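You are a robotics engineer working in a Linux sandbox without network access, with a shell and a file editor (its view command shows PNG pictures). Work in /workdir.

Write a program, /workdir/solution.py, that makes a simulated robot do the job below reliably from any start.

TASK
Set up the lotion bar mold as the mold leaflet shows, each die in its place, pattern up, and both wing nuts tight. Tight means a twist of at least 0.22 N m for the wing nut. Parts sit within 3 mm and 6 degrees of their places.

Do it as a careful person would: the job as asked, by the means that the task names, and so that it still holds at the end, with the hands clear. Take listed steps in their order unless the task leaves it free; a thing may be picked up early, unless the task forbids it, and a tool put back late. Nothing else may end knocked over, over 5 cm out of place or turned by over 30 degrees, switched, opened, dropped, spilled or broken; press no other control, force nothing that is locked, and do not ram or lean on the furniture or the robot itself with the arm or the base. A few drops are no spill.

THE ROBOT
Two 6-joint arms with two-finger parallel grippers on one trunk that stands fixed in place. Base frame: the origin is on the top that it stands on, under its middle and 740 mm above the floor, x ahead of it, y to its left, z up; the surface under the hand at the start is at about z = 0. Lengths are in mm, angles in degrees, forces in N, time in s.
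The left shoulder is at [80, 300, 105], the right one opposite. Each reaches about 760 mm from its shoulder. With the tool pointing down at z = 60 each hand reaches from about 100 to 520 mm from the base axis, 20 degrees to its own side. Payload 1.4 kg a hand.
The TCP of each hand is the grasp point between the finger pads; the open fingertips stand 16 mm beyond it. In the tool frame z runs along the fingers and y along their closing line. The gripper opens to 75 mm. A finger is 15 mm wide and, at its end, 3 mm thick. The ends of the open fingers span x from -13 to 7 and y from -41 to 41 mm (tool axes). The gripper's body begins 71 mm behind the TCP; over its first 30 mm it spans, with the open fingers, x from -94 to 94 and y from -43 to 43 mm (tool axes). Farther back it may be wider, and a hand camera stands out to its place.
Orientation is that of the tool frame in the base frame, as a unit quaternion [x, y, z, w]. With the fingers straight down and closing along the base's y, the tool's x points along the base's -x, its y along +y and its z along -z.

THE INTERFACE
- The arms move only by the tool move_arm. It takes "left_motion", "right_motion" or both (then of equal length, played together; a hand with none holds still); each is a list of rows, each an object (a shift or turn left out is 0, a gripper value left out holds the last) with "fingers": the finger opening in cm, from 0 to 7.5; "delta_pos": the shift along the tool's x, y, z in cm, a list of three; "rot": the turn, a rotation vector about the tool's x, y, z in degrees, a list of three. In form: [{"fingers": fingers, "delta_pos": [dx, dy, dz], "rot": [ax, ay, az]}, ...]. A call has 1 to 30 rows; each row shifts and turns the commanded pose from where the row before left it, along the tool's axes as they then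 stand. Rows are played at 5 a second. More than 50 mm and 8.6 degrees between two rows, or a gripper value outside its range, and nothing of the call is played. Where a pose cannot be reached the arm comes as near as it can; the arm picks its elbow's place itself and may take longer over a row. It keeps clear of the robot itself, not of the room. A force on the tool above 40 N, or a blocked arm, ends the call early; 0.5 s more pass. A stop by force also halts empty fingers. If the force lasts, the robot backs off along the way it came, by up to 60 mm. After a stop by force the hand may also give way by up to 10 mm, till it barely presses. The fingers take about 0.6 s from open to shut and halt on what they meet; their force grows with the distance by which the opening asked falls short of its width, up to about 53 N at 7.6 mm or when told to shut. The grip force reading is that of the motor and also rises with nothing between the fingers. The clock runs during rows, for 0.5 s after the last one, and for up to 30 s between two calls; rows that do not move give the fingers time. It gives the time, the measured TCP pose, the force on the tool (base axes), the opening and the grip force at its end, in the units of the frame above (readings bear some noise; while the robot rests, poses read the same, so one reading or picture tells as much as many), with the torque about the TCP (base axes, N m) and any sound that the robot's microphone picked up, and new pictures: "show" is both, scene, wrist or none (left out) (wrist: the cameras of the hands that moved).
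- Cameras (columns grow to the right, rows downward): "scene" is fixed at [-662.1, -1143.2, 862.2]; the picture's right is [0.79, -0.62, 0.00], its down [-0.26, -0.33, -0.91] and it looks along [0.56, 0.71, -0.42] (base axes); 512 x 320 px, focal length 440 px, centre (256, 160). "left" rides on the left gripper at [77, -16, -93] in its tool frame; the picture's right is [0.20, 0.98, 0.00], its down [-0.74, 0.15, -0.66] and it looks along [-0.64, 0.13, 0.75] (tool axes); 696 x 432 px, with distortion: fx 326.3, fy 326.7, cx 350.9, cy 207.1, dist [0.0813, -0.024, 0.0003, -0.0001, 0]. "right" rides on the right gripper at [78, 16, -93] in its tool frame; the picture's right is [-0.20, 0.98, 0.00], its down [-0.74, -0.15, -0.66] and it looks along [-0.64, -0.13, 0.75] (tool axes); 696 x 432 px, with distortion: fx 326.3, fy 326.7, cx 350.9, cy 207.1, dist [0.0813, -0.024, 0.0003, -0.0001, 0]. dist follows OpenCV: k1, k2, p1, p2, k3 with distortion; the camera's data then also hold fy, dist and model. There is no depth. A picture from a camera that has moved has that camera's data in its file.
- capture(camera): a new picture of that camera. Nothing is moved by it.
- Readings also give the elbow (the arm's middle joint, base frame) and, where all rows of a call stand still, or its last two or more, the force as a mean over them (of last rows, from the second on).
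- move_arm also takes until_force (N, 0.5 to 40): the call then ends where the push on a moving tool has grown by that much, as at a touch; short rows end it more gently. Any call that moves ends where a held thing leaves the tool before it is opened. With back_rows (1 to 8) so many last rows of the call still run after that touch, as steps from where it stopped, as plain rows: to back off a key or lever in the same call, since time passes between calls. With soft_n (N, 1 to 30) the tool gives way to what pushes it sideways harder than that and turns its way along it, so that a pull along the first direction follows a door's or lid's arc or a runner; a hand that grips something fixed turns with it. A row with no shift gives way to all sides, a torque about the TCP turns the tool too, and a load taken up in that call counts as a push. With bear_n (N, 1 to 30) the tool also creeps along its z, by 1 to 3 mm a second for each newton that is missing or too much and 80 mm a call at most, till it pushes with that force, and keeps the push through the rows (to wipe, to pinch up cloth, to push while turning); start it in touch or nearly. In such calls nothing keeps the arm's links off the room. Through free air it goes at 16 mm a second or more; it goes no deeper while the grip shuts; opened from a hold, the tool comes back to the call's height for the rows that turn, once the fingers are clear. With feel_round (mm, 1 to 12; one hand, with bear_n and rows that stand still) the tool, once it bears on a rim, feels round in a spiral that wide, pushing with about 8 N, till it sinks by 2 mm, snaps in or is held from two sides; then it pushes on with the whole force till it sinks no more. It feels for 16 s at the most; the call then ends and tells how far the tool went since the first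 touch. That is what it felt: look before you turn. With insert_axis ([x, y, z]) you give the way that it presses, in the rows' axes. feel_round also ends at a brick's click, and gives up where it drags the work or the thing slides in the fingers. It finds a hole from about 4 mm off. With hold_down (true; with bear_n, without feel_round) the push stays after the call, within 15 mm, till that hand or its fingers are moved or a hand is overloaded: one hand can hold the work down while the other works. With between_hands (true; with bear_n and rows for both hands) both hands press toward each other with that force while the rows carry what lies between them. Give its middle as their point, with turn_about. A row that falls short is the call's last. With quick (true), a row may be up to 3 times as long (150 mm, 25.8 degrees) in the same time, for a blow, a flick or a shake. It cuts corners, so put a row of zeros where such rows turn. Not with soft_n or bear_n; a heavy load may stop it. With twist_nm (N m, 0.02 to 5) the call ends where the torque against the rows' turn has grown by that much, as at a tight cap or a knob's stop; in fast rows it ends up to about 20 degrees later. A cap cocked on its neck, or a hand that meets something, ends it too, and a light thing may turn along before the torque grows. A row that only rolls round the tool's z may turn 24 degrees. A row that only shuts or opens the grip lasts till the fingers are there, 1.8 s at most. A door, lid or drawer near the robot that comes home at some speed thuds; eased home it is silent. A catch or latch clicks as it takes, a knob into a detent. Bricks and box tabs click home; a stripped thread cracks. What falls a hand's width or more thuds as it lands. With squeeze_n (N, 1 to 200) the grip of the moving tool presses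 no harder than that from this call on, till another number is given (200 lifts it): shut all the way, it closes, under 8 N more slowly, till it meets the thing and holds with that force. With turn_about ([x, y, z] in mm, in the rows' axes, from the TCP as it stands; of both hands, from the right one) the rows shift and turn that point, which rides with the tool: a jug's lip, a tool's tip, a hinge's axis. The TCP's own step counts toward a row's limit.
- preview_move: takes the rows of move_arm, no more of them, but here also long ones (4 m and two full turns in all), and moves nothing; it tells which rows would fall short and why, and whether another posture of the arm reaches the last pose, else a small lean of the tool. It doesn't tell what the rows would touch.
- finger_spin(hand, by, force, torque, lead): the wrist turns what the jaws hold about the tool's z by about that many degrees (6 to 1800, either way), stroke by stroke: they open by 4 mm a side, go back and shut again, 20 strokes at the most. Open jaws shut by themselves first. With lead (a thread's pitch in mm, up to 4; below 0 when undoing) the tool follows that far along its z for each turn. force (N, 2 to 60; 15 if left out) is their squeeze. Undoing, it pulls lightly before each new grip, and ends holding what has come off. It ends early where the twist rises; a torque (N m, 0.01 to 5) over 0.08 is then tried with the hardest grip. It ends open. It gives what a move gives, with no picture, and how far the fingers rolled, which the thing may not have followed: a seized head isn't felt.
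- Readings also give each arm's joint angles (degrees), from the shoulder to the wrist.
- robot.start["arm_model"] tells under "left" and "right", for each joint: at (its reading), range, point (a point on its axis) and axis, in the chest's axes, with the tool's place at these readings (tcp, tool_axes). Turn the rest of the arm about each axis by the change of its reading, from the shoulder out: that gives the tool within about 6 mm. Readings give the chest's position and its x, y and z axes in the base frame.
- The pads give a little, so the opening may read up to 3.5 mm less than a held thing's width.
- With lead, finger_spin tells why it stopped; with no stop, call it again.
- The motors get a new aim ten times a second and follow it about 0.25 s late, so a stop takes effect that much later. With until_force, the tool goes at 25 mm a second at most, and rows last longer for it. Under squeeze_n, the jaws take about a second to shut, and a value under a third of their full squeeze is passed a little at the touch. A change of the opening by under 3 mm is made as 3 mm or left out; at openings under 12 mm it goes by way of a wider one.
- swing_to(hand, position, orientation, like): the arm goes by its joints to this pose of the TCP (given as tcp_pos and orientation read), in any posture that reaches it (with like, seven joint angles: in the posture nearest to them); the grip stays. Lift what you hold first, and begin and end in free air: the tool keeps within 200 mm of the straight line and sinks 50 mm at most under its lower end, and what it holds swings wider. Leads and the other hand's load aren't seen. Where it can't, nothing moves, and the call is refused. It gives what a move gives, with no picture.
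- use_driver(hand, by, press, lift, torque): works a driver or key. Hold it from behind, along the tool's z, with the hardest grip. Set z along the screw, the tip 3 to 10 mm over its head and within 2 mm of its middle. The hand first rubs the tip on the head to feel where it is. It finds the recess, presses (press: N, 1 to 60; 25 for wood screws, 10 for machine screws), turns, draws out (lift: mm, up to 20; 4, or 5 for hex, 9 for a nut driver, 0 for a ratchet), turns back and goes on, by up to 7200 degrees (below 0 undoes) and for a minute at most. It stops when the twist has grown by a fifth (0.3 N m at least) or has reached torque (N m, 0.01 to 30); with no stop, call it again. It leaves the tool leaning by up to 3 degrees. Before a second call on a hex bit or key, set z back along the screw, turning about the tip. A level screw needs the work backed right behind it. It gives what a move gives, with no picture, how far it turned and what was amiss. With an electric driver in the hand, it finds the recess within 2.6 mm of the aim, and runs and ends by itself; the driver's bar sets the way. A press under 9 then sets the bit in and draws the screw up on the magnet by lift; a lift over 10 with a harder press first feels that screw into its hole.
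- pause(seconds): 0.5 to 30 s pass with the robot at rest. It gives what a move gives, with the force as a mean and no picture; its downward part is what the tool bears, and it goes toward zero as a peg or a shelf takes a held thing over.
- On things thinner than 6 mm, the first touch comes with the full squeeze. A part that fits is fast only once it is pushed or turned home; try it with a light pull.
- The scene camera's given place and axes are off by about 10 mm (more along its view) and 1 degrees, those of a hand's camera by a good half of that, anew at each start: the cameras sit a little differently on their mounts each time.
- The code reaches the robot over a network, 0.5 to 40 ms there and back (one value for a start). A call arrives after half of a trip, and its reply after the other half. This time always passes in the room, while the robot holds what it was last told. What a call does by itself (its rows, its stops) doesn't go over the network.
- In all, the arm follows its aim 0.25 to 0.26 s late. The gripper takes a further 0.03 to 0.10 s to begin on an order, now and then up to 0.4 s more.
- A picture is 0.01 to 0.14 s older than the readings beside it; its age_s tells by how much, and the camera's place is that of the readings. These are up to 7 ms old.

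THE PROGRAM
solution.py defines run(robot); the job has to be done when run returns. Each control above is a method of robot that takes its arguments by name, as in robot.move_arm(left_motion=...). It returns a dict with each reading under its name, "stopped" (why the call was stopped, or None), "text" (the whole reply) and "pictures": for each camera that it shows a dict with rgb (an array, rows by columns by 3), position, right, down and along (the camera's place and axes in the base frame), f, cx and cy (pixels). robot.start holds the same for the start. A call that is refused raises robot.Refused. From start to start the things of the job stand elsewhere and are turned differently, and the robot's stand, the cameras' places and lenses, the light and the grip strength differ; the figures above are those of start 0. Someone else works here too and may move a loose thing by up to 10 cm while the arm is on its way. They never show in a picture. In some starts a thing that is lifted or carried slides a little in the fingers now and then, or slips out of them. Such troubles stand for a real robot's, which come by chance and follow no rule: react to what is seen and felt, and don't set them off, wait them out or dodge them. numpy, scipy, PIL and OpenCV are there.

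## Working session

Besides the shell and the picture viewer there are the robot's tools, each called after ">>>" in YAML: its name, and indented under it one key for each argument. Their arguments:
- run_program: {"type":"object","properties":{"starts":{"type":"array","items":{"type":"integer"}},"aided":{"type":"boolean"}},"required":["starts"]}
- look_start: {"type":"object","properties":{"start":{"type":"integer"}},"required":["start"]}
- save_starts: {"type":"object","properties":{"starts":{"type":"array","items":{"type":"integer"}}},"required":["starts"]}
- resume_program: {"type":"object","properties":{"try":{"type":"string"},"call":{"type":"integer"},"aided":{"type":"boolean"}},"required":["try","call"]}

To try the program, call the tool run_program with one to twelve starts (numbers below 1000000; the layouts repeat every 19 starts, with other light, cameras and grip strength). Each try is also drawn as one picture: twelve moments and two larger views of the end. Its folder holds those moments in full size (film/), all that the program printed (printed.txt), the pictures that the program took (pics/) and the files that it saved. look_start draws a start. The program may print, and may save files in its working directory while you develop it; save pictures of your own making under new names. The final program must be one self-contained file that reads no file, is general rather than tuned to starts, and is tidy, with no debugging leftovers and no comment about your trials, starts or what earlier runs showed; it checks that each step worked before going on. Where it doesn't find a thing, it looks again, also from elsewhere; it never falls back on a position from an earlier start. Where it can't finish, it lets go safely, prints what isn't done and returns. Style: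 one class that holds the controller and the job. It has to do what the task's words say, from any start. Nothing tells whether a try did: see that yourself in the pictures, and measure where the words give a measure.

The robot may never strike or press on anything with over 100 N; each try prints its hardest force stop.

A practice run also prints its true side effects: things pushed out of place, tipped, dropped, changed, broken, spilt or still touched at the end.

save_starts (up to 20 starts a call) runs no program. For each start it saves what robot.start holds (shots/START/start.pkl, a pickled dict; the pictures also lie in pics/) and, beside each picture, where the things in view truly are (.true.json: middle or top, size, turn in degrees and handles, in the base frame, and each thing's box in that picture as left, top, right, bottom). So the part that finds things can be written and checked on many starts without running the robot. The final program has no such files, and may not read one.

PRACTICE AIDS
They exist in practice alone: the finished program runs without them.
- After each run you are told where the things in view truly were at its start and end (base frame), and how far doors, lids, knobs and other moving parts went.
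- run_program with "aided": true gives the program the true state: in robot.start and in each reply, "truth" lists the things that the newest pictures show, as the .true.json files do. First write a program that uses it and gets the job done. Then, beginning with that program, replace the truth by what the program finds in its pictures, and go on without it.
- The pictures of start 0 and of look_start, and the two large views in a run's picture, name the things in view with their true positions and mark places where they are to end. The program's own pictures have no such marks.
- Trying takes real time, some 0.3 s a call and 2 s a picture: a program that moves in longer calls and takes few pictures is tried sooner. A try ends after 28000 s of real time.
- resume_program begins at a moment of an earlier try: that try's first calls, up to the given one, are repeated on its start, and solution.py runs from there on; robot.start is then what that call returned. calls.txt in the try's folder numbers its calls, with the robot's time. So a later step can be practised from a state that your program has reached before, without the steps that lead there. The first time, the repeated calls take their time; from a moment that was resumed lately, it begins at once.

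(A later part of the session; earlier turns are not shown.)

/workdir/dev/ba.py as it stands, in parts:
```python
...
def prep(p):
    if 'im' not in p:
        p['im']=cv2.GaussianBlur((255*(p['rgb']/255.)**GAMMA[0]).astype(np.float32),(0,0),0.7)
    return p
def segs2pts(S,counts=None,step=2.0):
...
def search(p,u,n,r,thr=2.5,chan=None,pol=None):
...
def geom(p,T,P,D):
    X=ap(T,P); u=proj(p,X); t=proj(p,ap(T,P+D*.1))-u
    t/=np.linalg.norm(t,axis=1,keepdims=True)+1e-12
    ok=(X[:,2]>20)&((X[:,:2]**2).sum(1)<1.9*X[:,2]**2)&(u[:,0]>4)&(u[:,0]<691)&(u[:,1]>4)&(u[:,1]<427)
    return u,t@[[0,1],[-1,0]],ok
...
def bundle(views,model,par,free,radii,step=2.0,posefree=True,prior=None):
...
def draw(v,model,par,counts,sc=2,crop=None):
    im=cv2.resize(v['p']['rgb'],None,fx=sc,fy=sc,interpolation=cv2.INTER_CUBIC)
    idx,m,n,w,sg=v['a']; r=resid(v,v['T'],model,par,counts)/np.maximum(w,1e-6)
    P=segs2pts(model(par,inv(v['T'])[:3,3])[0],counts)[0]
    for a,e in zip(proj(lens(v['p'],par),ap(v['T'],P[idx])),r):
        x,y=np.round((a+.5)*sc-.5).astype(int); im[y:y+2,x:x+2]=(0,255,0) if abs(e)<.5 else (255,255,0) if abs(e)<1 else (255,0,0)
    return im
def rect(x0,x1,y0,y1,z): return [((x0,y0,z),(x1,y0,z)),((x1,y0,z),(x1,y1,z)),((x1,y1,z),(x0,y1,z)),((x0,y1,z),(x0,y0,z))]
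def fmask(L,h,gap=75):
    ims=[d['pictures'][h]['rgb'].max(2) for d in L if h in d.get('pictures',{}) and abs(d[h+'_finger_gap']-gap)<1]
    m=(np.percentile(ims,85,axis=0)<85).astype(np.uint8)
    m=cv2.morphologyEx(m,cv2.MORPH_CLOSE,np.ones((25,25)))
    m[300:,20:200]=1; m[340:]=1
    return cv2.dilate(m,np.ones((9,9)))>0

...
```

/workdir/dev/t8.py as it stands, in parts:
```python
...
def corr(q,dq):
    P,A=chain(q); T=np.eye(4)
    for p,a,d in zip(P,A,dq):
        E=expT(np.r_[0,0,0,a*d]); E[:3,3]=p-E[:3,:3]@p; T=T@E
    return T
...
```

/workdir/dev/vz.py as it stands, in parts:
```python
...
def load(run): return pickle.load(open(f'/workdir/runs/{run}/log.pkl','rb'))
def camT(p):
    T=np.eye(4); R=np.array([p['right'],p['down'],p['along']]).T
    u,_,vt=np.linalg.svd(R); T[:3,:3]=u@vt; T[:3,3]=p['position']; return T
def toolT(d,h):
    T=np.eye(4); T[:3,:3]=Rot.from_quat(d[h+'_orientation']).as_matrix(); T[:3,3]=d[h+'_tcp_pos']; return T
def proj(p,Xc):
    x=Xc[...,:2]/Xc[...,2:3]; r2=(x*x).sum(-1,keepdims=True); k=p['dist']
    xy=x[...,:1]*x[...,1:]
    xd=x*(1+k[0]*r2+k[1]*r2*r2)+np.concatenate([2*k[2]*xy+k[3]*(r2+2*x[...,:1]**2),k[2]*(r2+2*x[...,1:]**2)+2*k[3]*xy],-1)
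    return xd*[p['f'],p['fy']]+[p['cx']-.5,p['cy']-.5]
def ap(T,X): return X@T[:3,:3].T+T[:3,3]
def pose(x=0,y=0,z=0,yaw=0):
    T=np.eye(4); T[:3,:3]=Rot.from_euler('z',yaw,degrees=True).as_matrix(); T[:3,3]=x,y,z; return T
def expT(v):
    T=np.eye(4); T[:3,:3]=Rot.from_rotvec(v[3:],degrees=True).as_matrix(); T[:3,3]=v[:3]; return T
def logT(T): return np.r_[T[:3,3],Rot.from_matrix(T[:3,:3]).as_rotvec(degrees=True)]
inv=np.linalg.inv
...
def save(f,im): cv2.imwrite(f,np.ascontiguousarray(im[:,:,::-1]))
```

View /workdir/g.png

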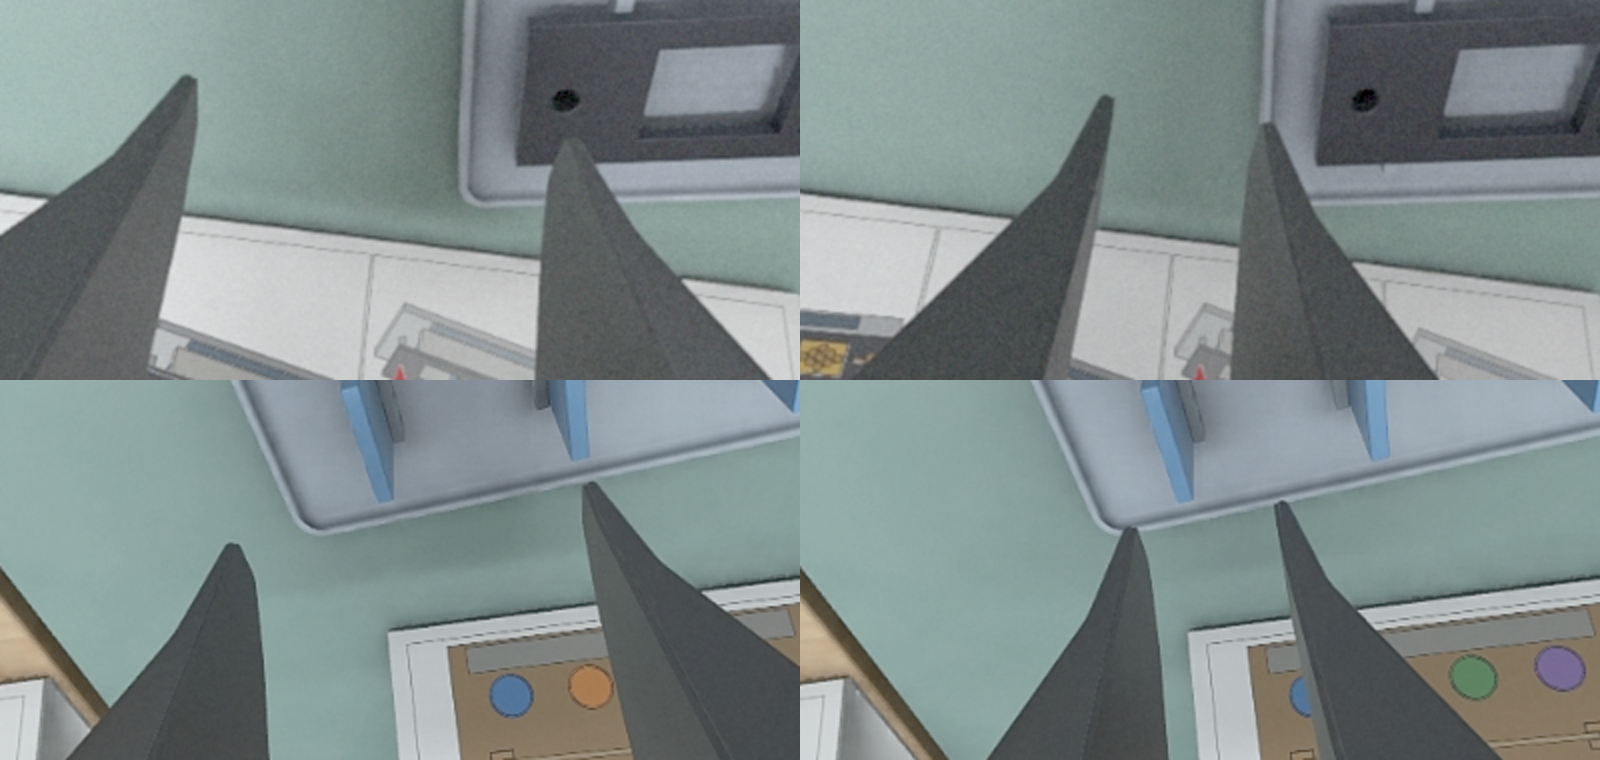

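```bash
cd /workdir/dev; cat > t10.py <<'EOF'
from ba import *
import ba
np.set_printoptions(suppress=True,linewidth=160,precision=2)
par=dict(dx=7,dy=23,dz=-48,cx=7,cy=7,cz=-10,bx=7,by=2.5,bz=16,ax=7,ay=0,az=16,ex=-5,ey=0,ez=16,fx=-42,fy=2,fz=-30)
def pts(q,gap):
    V=[np.array([q[k+'x'],q[k+'y']+gap/2,q[k+'z']]) for k in 'dcbaef']
    P=[];D=[];O=[]
    for s in(-1,1):
        for k,n in enumerate((16,12,2,6,20)):
            a,b=V[k]*[1,s,1],V[k+1]*[1,s,1]; t=np.linspace(.1,.9,n) if n>2 else np.array([.4,.6])
            P.append(a+t[:,None]*(b-a)); D.append(np.tile(s*(b-a)/np.linalg.norm(b-a),(n,1)))
    return np.vstack(P),np.vstack(D)
G={}
for s in range(19):
    st=pickle.load(open(f'../shots/{s}/start.pkl','rb'))
    for h in('left','right'): G[s,h]=[st]
for s in(3,4,8,13):
    L=load(f'005_start{s}')
    for h in('left','right'): G[s,h]=[L[0],L[1],L[2],L[5]]
C={};C0={}
for (s,h),ds in G.items():
    d=ds[0]; p=prep(d['pictures'][h]); T=inv(camT(p))@toolT(d,h); C0[s,h]=T
    lg=np.log(cv2.GaussianBlur(p['rgb'].max(2).astype(np.float32),(0,0),1)+10)
    P,D=pts(par,75); u,n,_=geom(p,T,P,D)
    g=np.array([(x,y,z) for x in range(-14,15) for y in range(-14,15) for z in range(-24,25,2)],float)
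    U=proj(p,ap(T,P[::2])[None]+g[:,None]); n=n[::2]
    def at(U): U=np.clip(U,0,[695,431]).round().astype(int); return lg[U[...,1],U[...,0]]
    sc=np.clip(at(U-3*n)-at(U+3*n),-.4,.4).mean(1); j=np.abs(sc).argmax()
    C[s,h]=expT(np.r_[g[j],0,0,0])@T; sign=np.sign(sc[j])
print('sign',sign)
keys=list(par); p0=dict(par)
for r in(8,6,4,3,3,2,2):
    A={}
    for k,ds in G.items():
        A[k]=[]
        for d in ds:
            p=prep(d['pictures'][k[1]]); gap=d[k[1]+'_finger_gap']; P,D=pts(par,gap); u,n,ok=geom(p,C[k],P,D)
            off,good,g,sg=search(p,u,n,r,5,pol=-sign*np.ones(len(u))); good&=ok
            A[k].append((p,gap,good,u+off[:,None]*n,n))
    for it in range(2):
        nf=len(keys); N=nf+6*len(G); H=np.zeros((N,N)); b=np.zeros(N); med={}
        for i,k in enumerate(G):
            f=lambda T,q:np.concatenate([((proj(p,ap(T,pts(q,gap)[0]))-m)*n).sum(1)[good] for p,gap,good,m,n in A[k]])
            r0=f(C[k],par); med[k]=np.median(abs(r0))
            J=np.array([(f(C[k],{**par,a:par[a]+1e-3})-r0)/1e-3 for a in keys]+[(f(expT(np.eye(6)[j]*1e-3)@C[k],par)-r0)/1e-3 for j in range(6)]).T
            w=1/(1+(r0/(.15*r))**2)/.4**2; ii=list(range(nf))+list(range(nf+6*i,nf+6*i+6))
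            H[np.ix_(ii,ii)]+=J.T@(J*w[:,None]); b[ii]+=J.T@(w*r0)
            sg=np.array([4,4,7,.5,.5,.5]); H[ii[nf:],ii[nf:]]+=1/sg**2; b[ii[nf:]]+=logT(C[k]@inv(C0[k]))/sg**2
        for j,a in enumerate(keys):
            w=100 if a in('dz','fz','ay','ey') else .1
            H[j,j]+=w; b[j]+=w*(par[a]-p0[a])
        dx=-np.linalg.solve(H,b)
        for j,a in enumerate(keys): par[a]+=dx[j]
        for i,k in enumerate(G): C[k]=expT(dx[nf+6*i:nf+6*i+6])@C[k]
print({k:round(float(v),2) for k,v in par.items()})
print(np.array(list(med.values())))
E=np.array([logT(C[k]@inv(C0[k])) for k in G]); print(E.mean(0),E.std(0),abs(E).max(0))
for k in G:
    if len(G[k])>1: print(k,logT(C0[k]@inv(C[k])))
pickle.dump((par,C),open('fing.pkl','wb'))
ims=[]
for k in((13,'left'),(13,'right'),(2,'left'),(14,'left')):
    p=G[k][0]['pictures'][k[1]]; im=cv2.resize((255*(p['rgb']/255.)**.55).astype(np.uint8),None,fx=2,fy=2)
    for a in proj(p,ap(C[k],pts(par,75)[0])):
        x,y=np.round((a+.5)*2-.5).astype(int); im[y:y+2,x:x+2]=(255,0,0)
    ims.append(im[200:620,300:1100])
save('/workdir/g.png',np.vstack([np.hstack(ims[:2]),np.hstack(ims[2:])]))
EOF
time python3 t10.py
```

```text
sign -1.0
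{'dx': 7.4, 'dy': 22.48, 'dz': -48.0, 'cx': 7.13, 'cy': 7.56, 'cz': -11.67, 'bx': 7.04, 'by': 2.73, 'bz': 16.12, 'ax': 5.7, 'ay': 0.19, 'az': 16.57, 'ex': -6.75, 'ey': -0.36, 'ez': 13.73, 'fx': -44.96, 'fy': 1.75, 'fz': -30.0}
[0.1  0.06 0.1  0.12 0.11 0.11 0.12 0.12 0.15 0.11 0.09 0.09 0.1  0.09 0.12 0.08 0.14 0.11 0.09 0.09 0.12 0.1  0.12 0.12 0.12 0.13 0.14 0.11 0.1  0.11 0.12
 0.1  0.1  0.11 0.09 0.09 0.1  0.12]
[ 0.32  0.02 -0.11  0.01  0.    0.01] [3.38 3.   6.86 0.41 0.35 0.36] [ 9.29  8.69 15.15  0.76  0.83  0.98]
(3, 'left') [ 2.59  4.63 -2.69 -0.12 -0.02 -0.16]
(3, 'right') [ 3.16 -2.9   9.54 -0.25  0.25 -0.29]
(4, 'left') [ 2.7  -2.82  5.81  0.02  0.26 -0.61]
(4, 'right') [-1.9  -1.69  3.02 -0.3  -0.34 -0.38]
(8, 'left') [-1.68 -1.17 11.28 -0.34  0.02  0.42]
(8, 'right') [-5.66  6.67 -1.15  0.08 -0.48 -0.2 ]
(13, 'left') [ 3.41  0.67 -1.69  0.02  0.35  0.69]
(13, 'right') [ -1.49  -2.41 -10.9    0.49   0.33   0.01]
real	0m10.690s
user	0m10.325s
sys	0m0.420s
```

View /workdir/g.png

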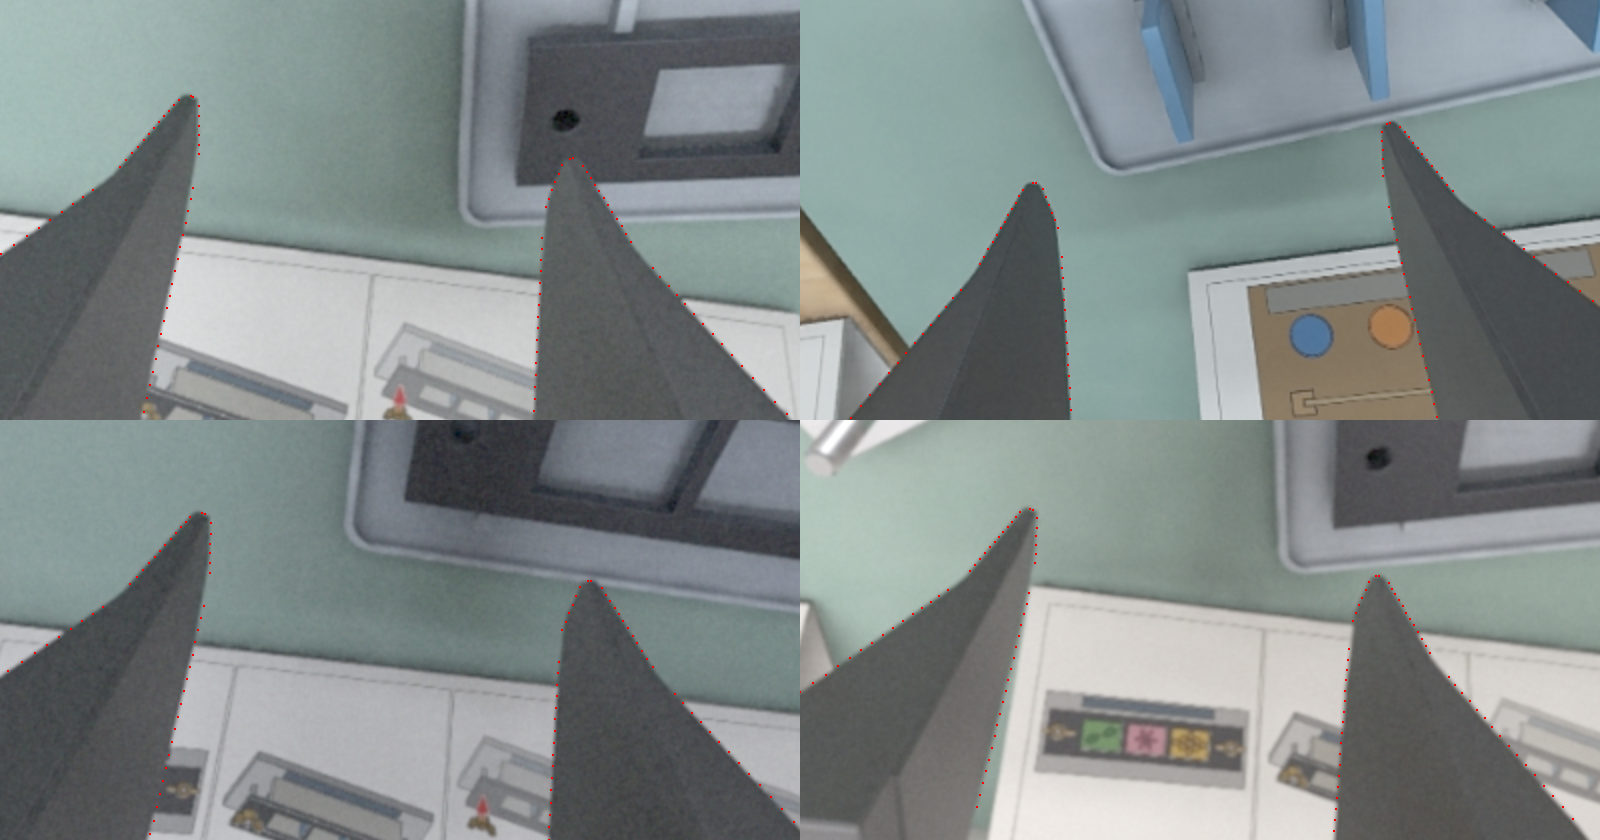

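```bash
cd /workdir/dev; cat > t11.py <<'EOF'
from ba import *
from t8 import corr
import t7
np.set_printoptions(suppress=True,linewidth=160,precision=2)
L=load('004_start3'); fp,C=pickle.load(open('fing.pkl','rb'))
V=[v for v in pickle.load(open('kincal.pkl','rb'))[3] if v['rms']<.16]
Cl=inv(C[3,'left'])
def errs(x): return np.array([logT(inv(v['T'])@inv(corr(v['q'],x[:6])@v['tool']@Cl@expT(x[10:16]))@v['T0']@pose(*x[6:10])) for v in V])
Ws=[np.linalg.cholesky(inv(inv(v['H'])+np.diag([.4,.4,.4,.1,.1,.1])**2)).T for v in V]
r=least_squares(lambda x:np.r_[np.concatenate([W@e for W,e in zip(Ws,errs(x))]),x/np.array([3]*6+[.4,.4,20,.3]+[.5]*3+[.2]*3)],np.zeros(16)); X=r.x; print(X,errs(X).std(0))
def camw(d,h):
    q=np.delete(d[h+'_joint angles'],2)
    return (corr(q,X[:6]) if h=='left' else np.eye(4))@toolT(d,h)@inv(C[3,h])
def bx(l,w,z0,z1,c):
    S=[]
    for s in(-1,1):
        for z,t in((z0,-1),(z1,1)):
            up=(c[2]-z)*t>0
            S.append(((-l,s*w,z),(l,s*w,z),up or c[1]*s>w)); S.append(((s*l,-w,z),(s*l,w,z),up or c[0]*s>l))
        for t in(-1,1): S.append(((s*l,t*w,z0),(s*l,t*w,z1),(c[0]*s>l)!=(c[1]*t>w)))
    return S
def wall(q,c):
    l,w,h=q['l'],q['w'],q['h']; S=[]
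    xs=[-l]+[x+s*q['sw'] for x in(-q['s2'],-q['s1'],q['s1'],q['s2']) for s in(-1,1)]+[l]
    S+=[((-l,-w,h),(l,-w,h))]+[((s*l,-w,h),(s*l,w,h)) for s in(-1,1)]
    for i in range(9): y=w-q['sd']*(i%2); S.append(((xs[i],y,h),(xs[i+1],y,h)))
    for x in xs[1:-1]: S.append(((x,w,h),(x,w-q['sd'],h))); S.append(((x,w,8),(x,w,h),c[1]>w+10))
    for s in(-1,1):
        S.append(((-50,s*w,0),(50,s*w,0),c[1]*s>w+8))
        for t in(-1,1): S.append(((s*l,t*w,2),(s*l,t*w,h),(c[0]*s>l)!=(c[1]*t>w)))
    return S,[]
def frame(q,c):
    S=[(a,b,k and (a[2]==b[2]) and ((a[2]>1)!=(abs(a[1])>1 and a[1]==b[1] and c[1]*np.sign(a[1])>29 or a[0]==b[0] and c[0]*np.sign(a[0])>125))) for a,b,k in bx(q['l'],q['w'],0,q['h'],c)]
    for k in(-1,0,1):
        for z in(0,q['h']):
            for a,b in rect(k*q['p']-q['wl'],k*q['p']+q['wl'],-q['ww'],q['ww'],z):
                m=(np.array(a)+b)/2; n=np.array([k*q['p'],0,z])-m
                S.append((a,b,(n@(c-m)>0)==(z==0)))
    for s in(-1,1):
        A=np.linspace(0,2*np.pi,13); Q=np.c_[s*q['hp']+q['hr']*np.cos(A)/.977,q['hr']*np.sin(A)/.977,A*0+q['h']]
        S+=[(Q[i],Q[i+1]) for i in range(12)]
    return S,[]
def box(q,c): return [(a,b,k and max(a[2],b[2])>q.get('zmin',-1)) for a,b,k in bx(q['l'],q['w'],0,q['h'],c)],[]
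def init(v,model,par,rng,st):
    p=prep(v['p']); S,_=model(par,inv(v['T'])[:3,3]); S=[s for s in S if len(s)<3 or s[2]]; P,D,I,_=segs2pts(S,None,4)
    im=cv2.GaussianBlur(p['rgb'].astype(np.float32),(0,0),1.5); gx=cv2.Sobel(im,-1,1,0)/8; gy=cv2.Sobel(im,-1,0,1)/8; best=(-1,)
    for yaw in(-2,0,2):
        T=v['T']@pose(0,0,0,yaw); u,n,ok=geom(p,T,P,D); G=np.array([(x,y) for x in range(-rng,rng+1,st) for y in range(-rng,rng+1,st)])
        U=np.clip(u[ok][None]+G[:,None],0,[695,431]).astype(int)
        g=np.minimum(np.linalg.norm(gx[U[...,1],U[...,0]]*n[ok,:1]+gy[U[...,1],U[...,0]]*n[ok,1:],axis=2),8)*~v['mask'][U[...,1],U[...,0]]
        if g.size and g.sum(1).max()>best[0]: best=(g.sum(1).max(),T,G[g.sum(1).argmax()])
    if best[0]<150: return False
    v['T']=expT([0,0,0,-np.degrees(best[2][1]/350),np.degrees(best[2][0]/350),0])@best[1]; return True
TR=L[0]['truth']; ims=[]
for name,model,par,tags,h,z,dy,free,rng in(
 ('grooved side wall',wall,dict(l=93,w=5.5,h=46,s1=28.5,s2=85.5,sw=3.5,sd=4.5),('walls','frame'),'left',5,180,['w','h','s1','s2','sw','sd'],16),
 ('clamp frame',frame,dict(l=125,w=29,h=8,p=57,wl=25,ww=17,hp=110,hr=5),('walls','frame'),'left',15,0,['w','h','p','wl','ww','hp','hr'],16),
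 (' die',box,dict(l=24,w=17,h=13),('die','nut'),'right',5,0,['w','h'],36),
 ('divider',box,dict(l=3,w=21.5,h=40,zmin=1),('div','nut'),'right',5,0,['l','h'],36)):
    M=fmask(L,h); Vs=[]
    for t in TR:
        if not t['name'].endswith(name): continue
        for d in L:
            if d['tag'] in tags and h in d['pictures']:
                v=dict(p=d['pictures'][h],T=inv(camw(d,h))@pose(*t['centre'][:2],z+(X[8]-3 if h=='left' else 0),t['yaw']+dy),mask=M,sig=[20,20,20,3,3,3])
                if np.linalg.norm(v['T'][:3,3])<260 and init(v,model,par,rng,2): Vs.append(v)
    c=bundle(Vs,model,par,[],[6,4,3,3]); Vs=[v for v in Vs if v['rms']<.6 and len(v['a'][0])>45]
    c=bundle(Vs,model,par,free,[3,3,2]); Vs=[v for v in Vs if v['rms']<.3]
    print(name,len(Vs),np.array([v['rms'] for v in Vs])); c=bundle(Vs,model,par,free,[2,2])
    Vs.sort(key=lambda v:-len(v['a'][0])); ims.append(draw(Vs[0],model,par,c)[:400])
save('/workdir/g.png',np.vstack(ims))
EOF
time python3 t11.py
```

```text
[ 1.59 -1.17 -1.09 -0.66  0.86 -1.93  2.76 -2.89 17.48 -1.66 -0.12  2.92 -1.32 -0.12 -0.03 -0.03] [0.87 0.72 0.59 0.14 0.18 0.12]
{'w': (5.53, 0.02), 'h': (44.59, 0.2), 's1': (26.91, 0.11), 's2': (85.44, 0.18), 'sw': (3.25, 0.08), 'sd': (5.38, 0.04)} med 0.1184161503582129
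grooved side wall 11 [0.05 0.09 0.06 0.05 0.19 0.2  0.12 0.23 0.14 0.12 0.09]
{'w': (5.53, 0.02), 'h': (44.64, 0.2), 's1': (26.76, 0.1), 's2': (85.45, 0.18), 'sw': (3.4, 0.08), 'sd': (5.29, 0.05)} med 0.09790465976298501
{'w': (28.85, 0.03), 'h': (10.03, 0.15), 'p': (55.86, 0.04), 'wl': (25.2, 0.04), 'ww': (17.81, 0.04), 'hp': (110.61, 0.1), 'hr': (4.86, 0.05)} med 0.19844100464440378
clamp frame 7 [0.24 0.22 0.15 0.17 0.17 0.15 0.21]
{'w': (28.74, 0.03), 'h': (9.12, 0.14), 'p': (55.57, 0.04), 'wl': (25.02, 0.04), 'ww': (17.97, 0.04), 'hp': (111.3, 0.07), 'hr': (4.8, 0.05)} med 0.17925707925115383
{'w': (17.22, 0.01), 'h': (14.19, 0.06)} med 0.11560547460923272
 die 15 [0.09 0.11 0.14 0.16 0.12 0.11 0.1  0.13 0.12 0.15 0.11 0.09 0.11 0.2  0.11]
{'w': (17.22, 0.01), 'h': (14.17, 0.05)} med 0.11333906067853759
{'l': (2.74, 0.01), 'h': (38.31, 1.61)} med 0.15733630991915354
divider 8 [0.07 0.19 0.19 0.17 0.09 0.12 0.17 0.15]
{'l': (2.81, 0.01), 'h': (37.94, 1.74)} med 0.11163425670802815
real	0m10.735s
user	0m10.751s
sys	0m0.150s
```

View /workdir/g.png

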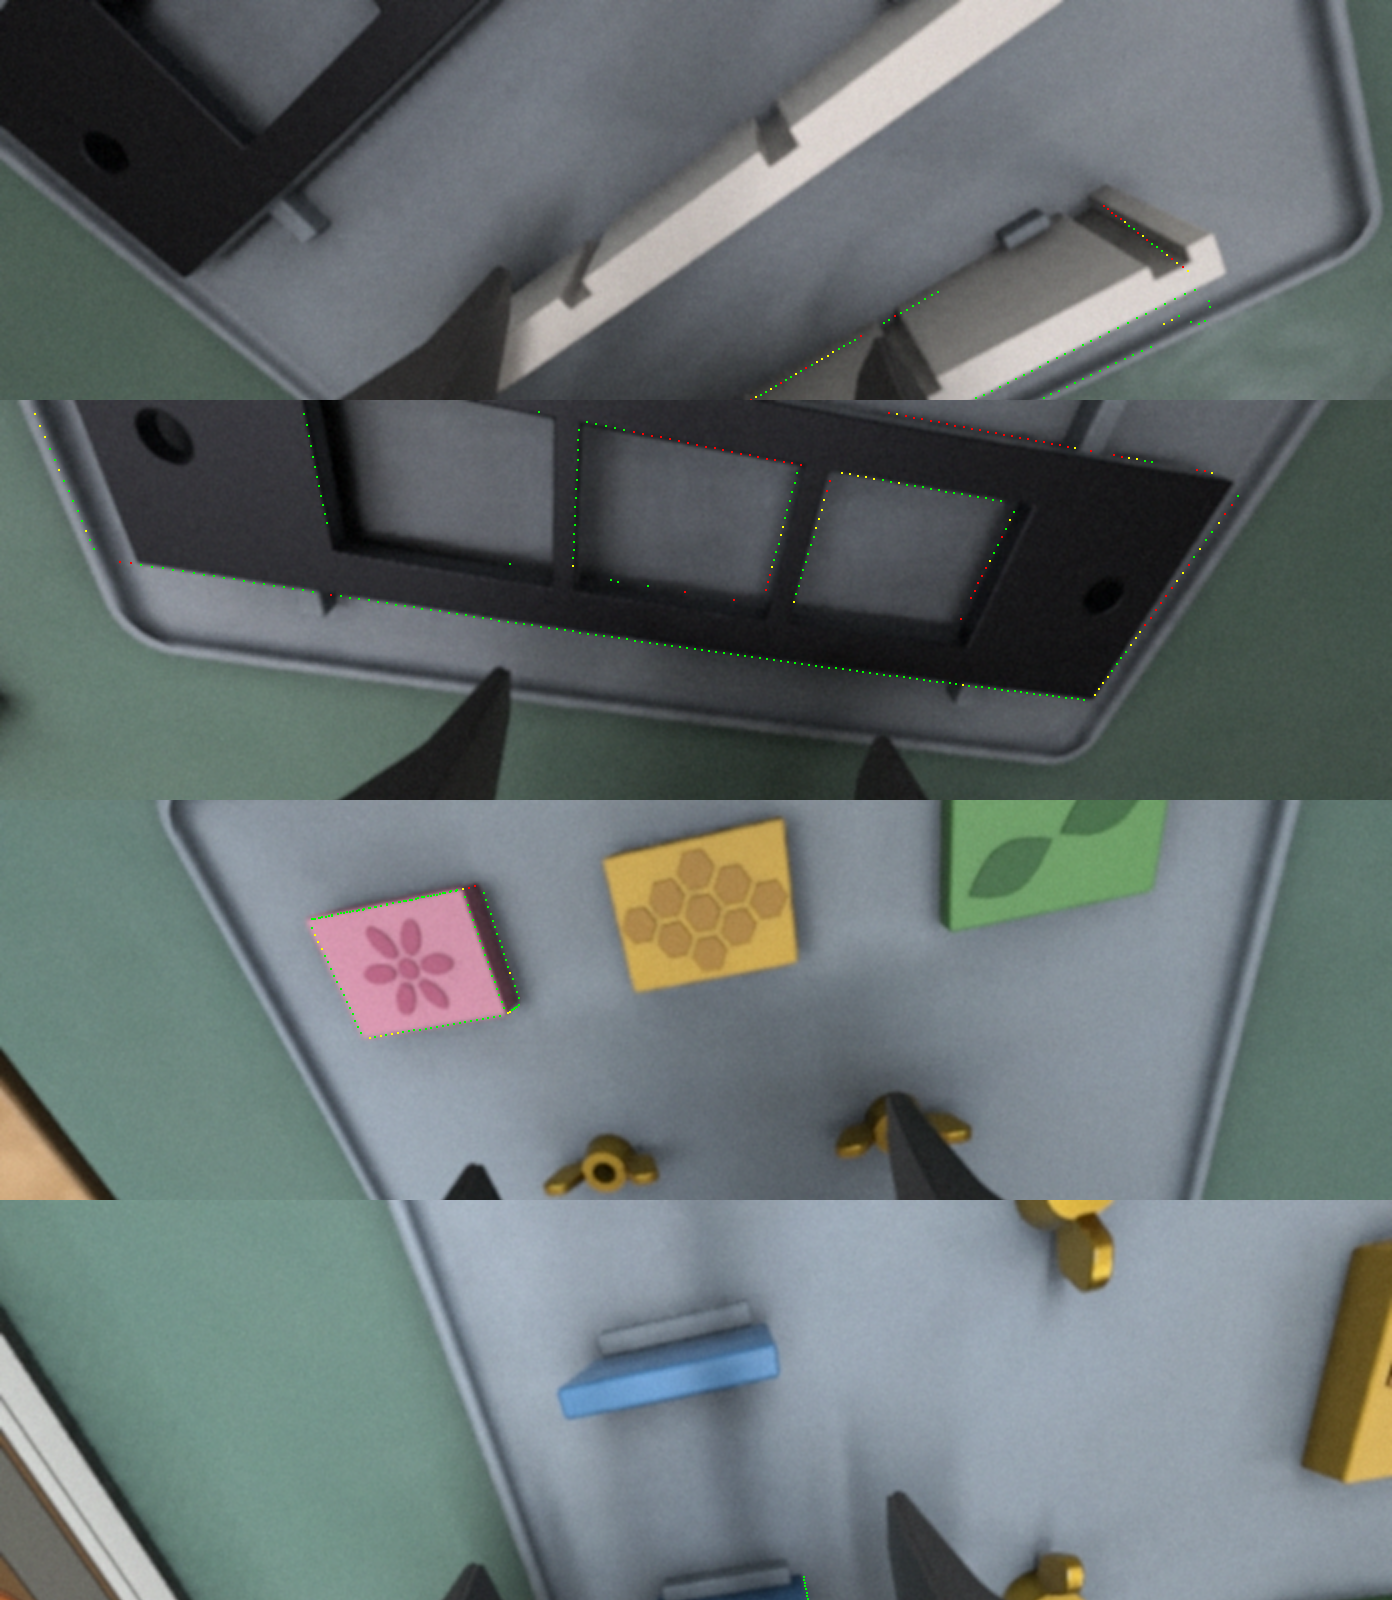

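```bash
cd /workdir; ls; ls dev runs; cat dev/lib0.py dev/kin.py dev/vz.py
```

```text
dev
g.png
g2.png
pics
runs
shots
solution.py
start0
dev:
ba.py
e1.py
e2.py
e3.py
e4.py
fing.pkl
grid.py
kin.py
kincal.pkl
lib0.py
plate1.pkl
t1.py
t10.py
t11.py
t2.py
t3.py
t4.py
t5.py
t6.py
t7.py
t8.py
t9.py
vz.py

runs:
002_start1
003_start3
004_start3
005_start13
005_start3
005_start4
005_start8
006_start13
import numpy as np, pickle, cv2, time
from scipy.spatial.transform import Rotation as Rot

def down(yaw=0.0, pitch=0.0, roll=0.0):
    """fingers down; yaw about base z; pitch>0 tips the fingers forward"""
    R0 = np.diag([-1.0, 1.0, -1.0])
    return Rot.from_euler('ZYX', [yaw, -pitch, roll], degrees=True).as_matrix() @ R0

class Ex:
    def __init__(s, robot):
        s.r = robot
        s.last = robot.start
        s.log = []
        s.cmd = {h: s.pose(h) for h in ('left', 'right')}
        s.rec('start', robot.start)
    def rec(s, tag, rep):
        d = dict(rep); d['tag'] = tag
        if hasattr(s, 'cmd'): d['cmd'] = {h: (s.cmd[h][0].copy(), s.cmd[h][1].copy()) for h in s.cmd}
        s.log.append(d)
    def save(s):
        pickle.dump(s.log, open('log.pkl', 'wb'))
    def pose(s, h):
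        return np.array(s.last[h + '_tcp_pos'], float), Rot.from_quat(s.last[h + '_orientation']).as_matrix()
    def rows(s, h, p, R, step=40, astep=8, n=None, fingers=None):
        p0, R0 = s.cmd[h]
        p = np.array(p, float)
        rv = Rot.from_matrix(R0.T @ R).as_rotvec(degrees=True)
        n = n or max(1, int(np.ceil(max(np.linalg.norm(p - p0) / step, np.linalg.norm(rv) / astep))))
        out = []
        Rc = R0.copy()
        for i in range(n):
            row = {'delta_pos': list(map(float, Rc.T @ (p - p0) / n / 10)), 'rot': list(map(float, rv / n))}
            if fingers is not None: row['fingers'] = fingers / 10
            out.append(row)
            Rc = Rc @ Rot.from_rotvec(rv / n, degrees=True).as_matrix()
        return out
    def go(s, h, p, R, tag='', step=40, astep=8, fingers=None, hold=0, quiet=False, **kw):
        rows = s.rows(h, p, R, step, astep, fingers=fingers) + [{'delta_pos': [0, 0, 0]}] * hold
        while rows:
            part, rows = rows[:30], rows[30:]
            k = dict(kw)
            if rows: k.pop('show', None)
            s.last = s.r.move_arm(**{h + '_motion': part}, **k)
            if s.last['stopped']: break
        s.cmd[h] = (np.array(p, float), R)
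        s.rec(tag, s.last)
        pm, Rm = s.pose(h)
        if not quiet:
            print(tag, h, 't', s.last['time'], 'cmd', np.round(p, 1), 'err', np.round(pm - p, 1), np.round(Rot.from_matrix(Rm @ R.T).as_rotvec(degrees=True), 1), 'F', s.last[h + '_contact_force'], 'T', s.last[h + '_ft_torque'], 'gap', s.last[h + '_finger_gap'], 'q', s.last[h + '_joint angles'], s.last['stopped'])
        return s.last
BASE = {'left': np.array([60., 300.]), 'right': np.array([60., -300.])}
LO = np.array([-148, -88, 2, -88, 2, -118.]); HI = np.array([173, 118, 175, 88, 178, 118.])
def ik(h, p, R):
    s = -1 if h == 'left' else 1
    W = np.asarray(p, float) - R @ [44.4, 0, 166.0]
    d = W[:2] - BASE[h]
    az = np.arctan2(d[1], d[0])
    er = np.array([np.cos(az), np.sin(az), 0]); n = np.array([-er[1], er[0], 0])
    z = R[:, 2]
    tot = np.arctan2(z @ er, z[2]) % (2 * np.pi)
    q6 = np.arccos(np.clip(s * (z @ n), -1, 1))
    r = np.hypot(*d) - 20 - 74.2 * np.sin(tot); hh = W[2] - 105 - 74.2 * np.cos(tot)
    c = (r * r + hh * hh - 264 ** 2 - 252.2 ** 2) / (2 * 264 * 252.2)
    if abs(c) > 1: return None
    e = np.arccos(c)
    q2 = np.arctan2(r, hh) - np.arctan2(252.2 * np.sin(e), 264 + 252.2 * np.cos(e))
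    q4 = e + np.radians(13.76)
    a = -np.cos(tot) * er + np.sin(tot) * np.array([0, 0, 1.])
    roll = np.arctan2(np.cross(a, -R[:, 0]) @ z, a @ -R[:, 0])
    return np.degrees([s * az, q2, q4, tot - q2 - q4, q6, s * roll])
def margin(h, p, R):
    q = ik(h, p, R)
    if q is None: return -99
    return min((q - LO).min(), (HI - q).min())
import numpy as np, cv2, pickle
from scipy.spatial.transform import Rotation as Rot
def load(run): return pickle.load(open(f'/workdir/runs/{run}/log.pkl','rb'))
def camT(p):
    T=np.eye(4); R=np.array([p['right'],p['down'],p['along']]).T
    u,_,vt=np.linalg.svd(R); T[:3,:3]=u@vt; T[:3,3]=p['position']; return T
def toolT(d,h):
    T=np.eye(4); T[:3,:3]=Rot.from_quat(d[h+'_orientation']).as_matrix(); T[:3,3]=d[h+'_tcp_pos']; return T
def proj(p,Xc):
    x=Xc[...,:2]/Xc[...,2:3]; r2=(x*x).sum(-1,keepdims=True); k=p['dist']
    xy=x[...,:1]*x[...,1:]
    xd=x*(1+k[0]*r2+k[1]*r2*r2)+np.concatenate([2*k[2]*xy+k[3]*(r2+2*x[...,:1]**2),k[2]*(r2+2*x[...,1:]**2)+2*k[3]*xy],-1)
    return xd*[p['f'],p['fy']]+[p['cx']-.5,p['cy']-.5]
def ap(T,X): return X@T[:3,:3].T+T[:3,3]
def pose(x=0,y=0,z=0,yaw=0):
    T=np.eye(4); T[:3,:3]=Rot.from_euler('z',yaw,degrees=True).as_matrix(); T[:3,3]=x,y,z; return T
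def expT(v):
    T=np.eye(4); T[:3,:3]=Rot.from_rotvec(v[3:],degrees=True).as_matrix(); T[:3,3]=v[:3]; return T
def logT(T): return np.r_[T[:3,3],Rot.from_matrix(T[:3,:3]).as_rotvec(degrees=True)]
inv=np.linalg.inv
def ortho(p,Tco,xr,yr,z,res=4):
    xs=np.arange(xr[0],xr[1],1/res); ys=np.arange(yr[1],yr[0],-1/res)
    X=np.stack(np.meshgrid(xs,ys)+(np.full((len(ys),len(xs)),z),),-1)
    u=proj(p,ap(Tco,X)).astype(np.float32)
    return cv2.remap(p['rgb'],u[...,0],u[...,1],cv2.INTER_CUBIC)
def save(f,im): cv2.imwrite(f,np.ascontiguousarray(im[:,:,::-1]))
```

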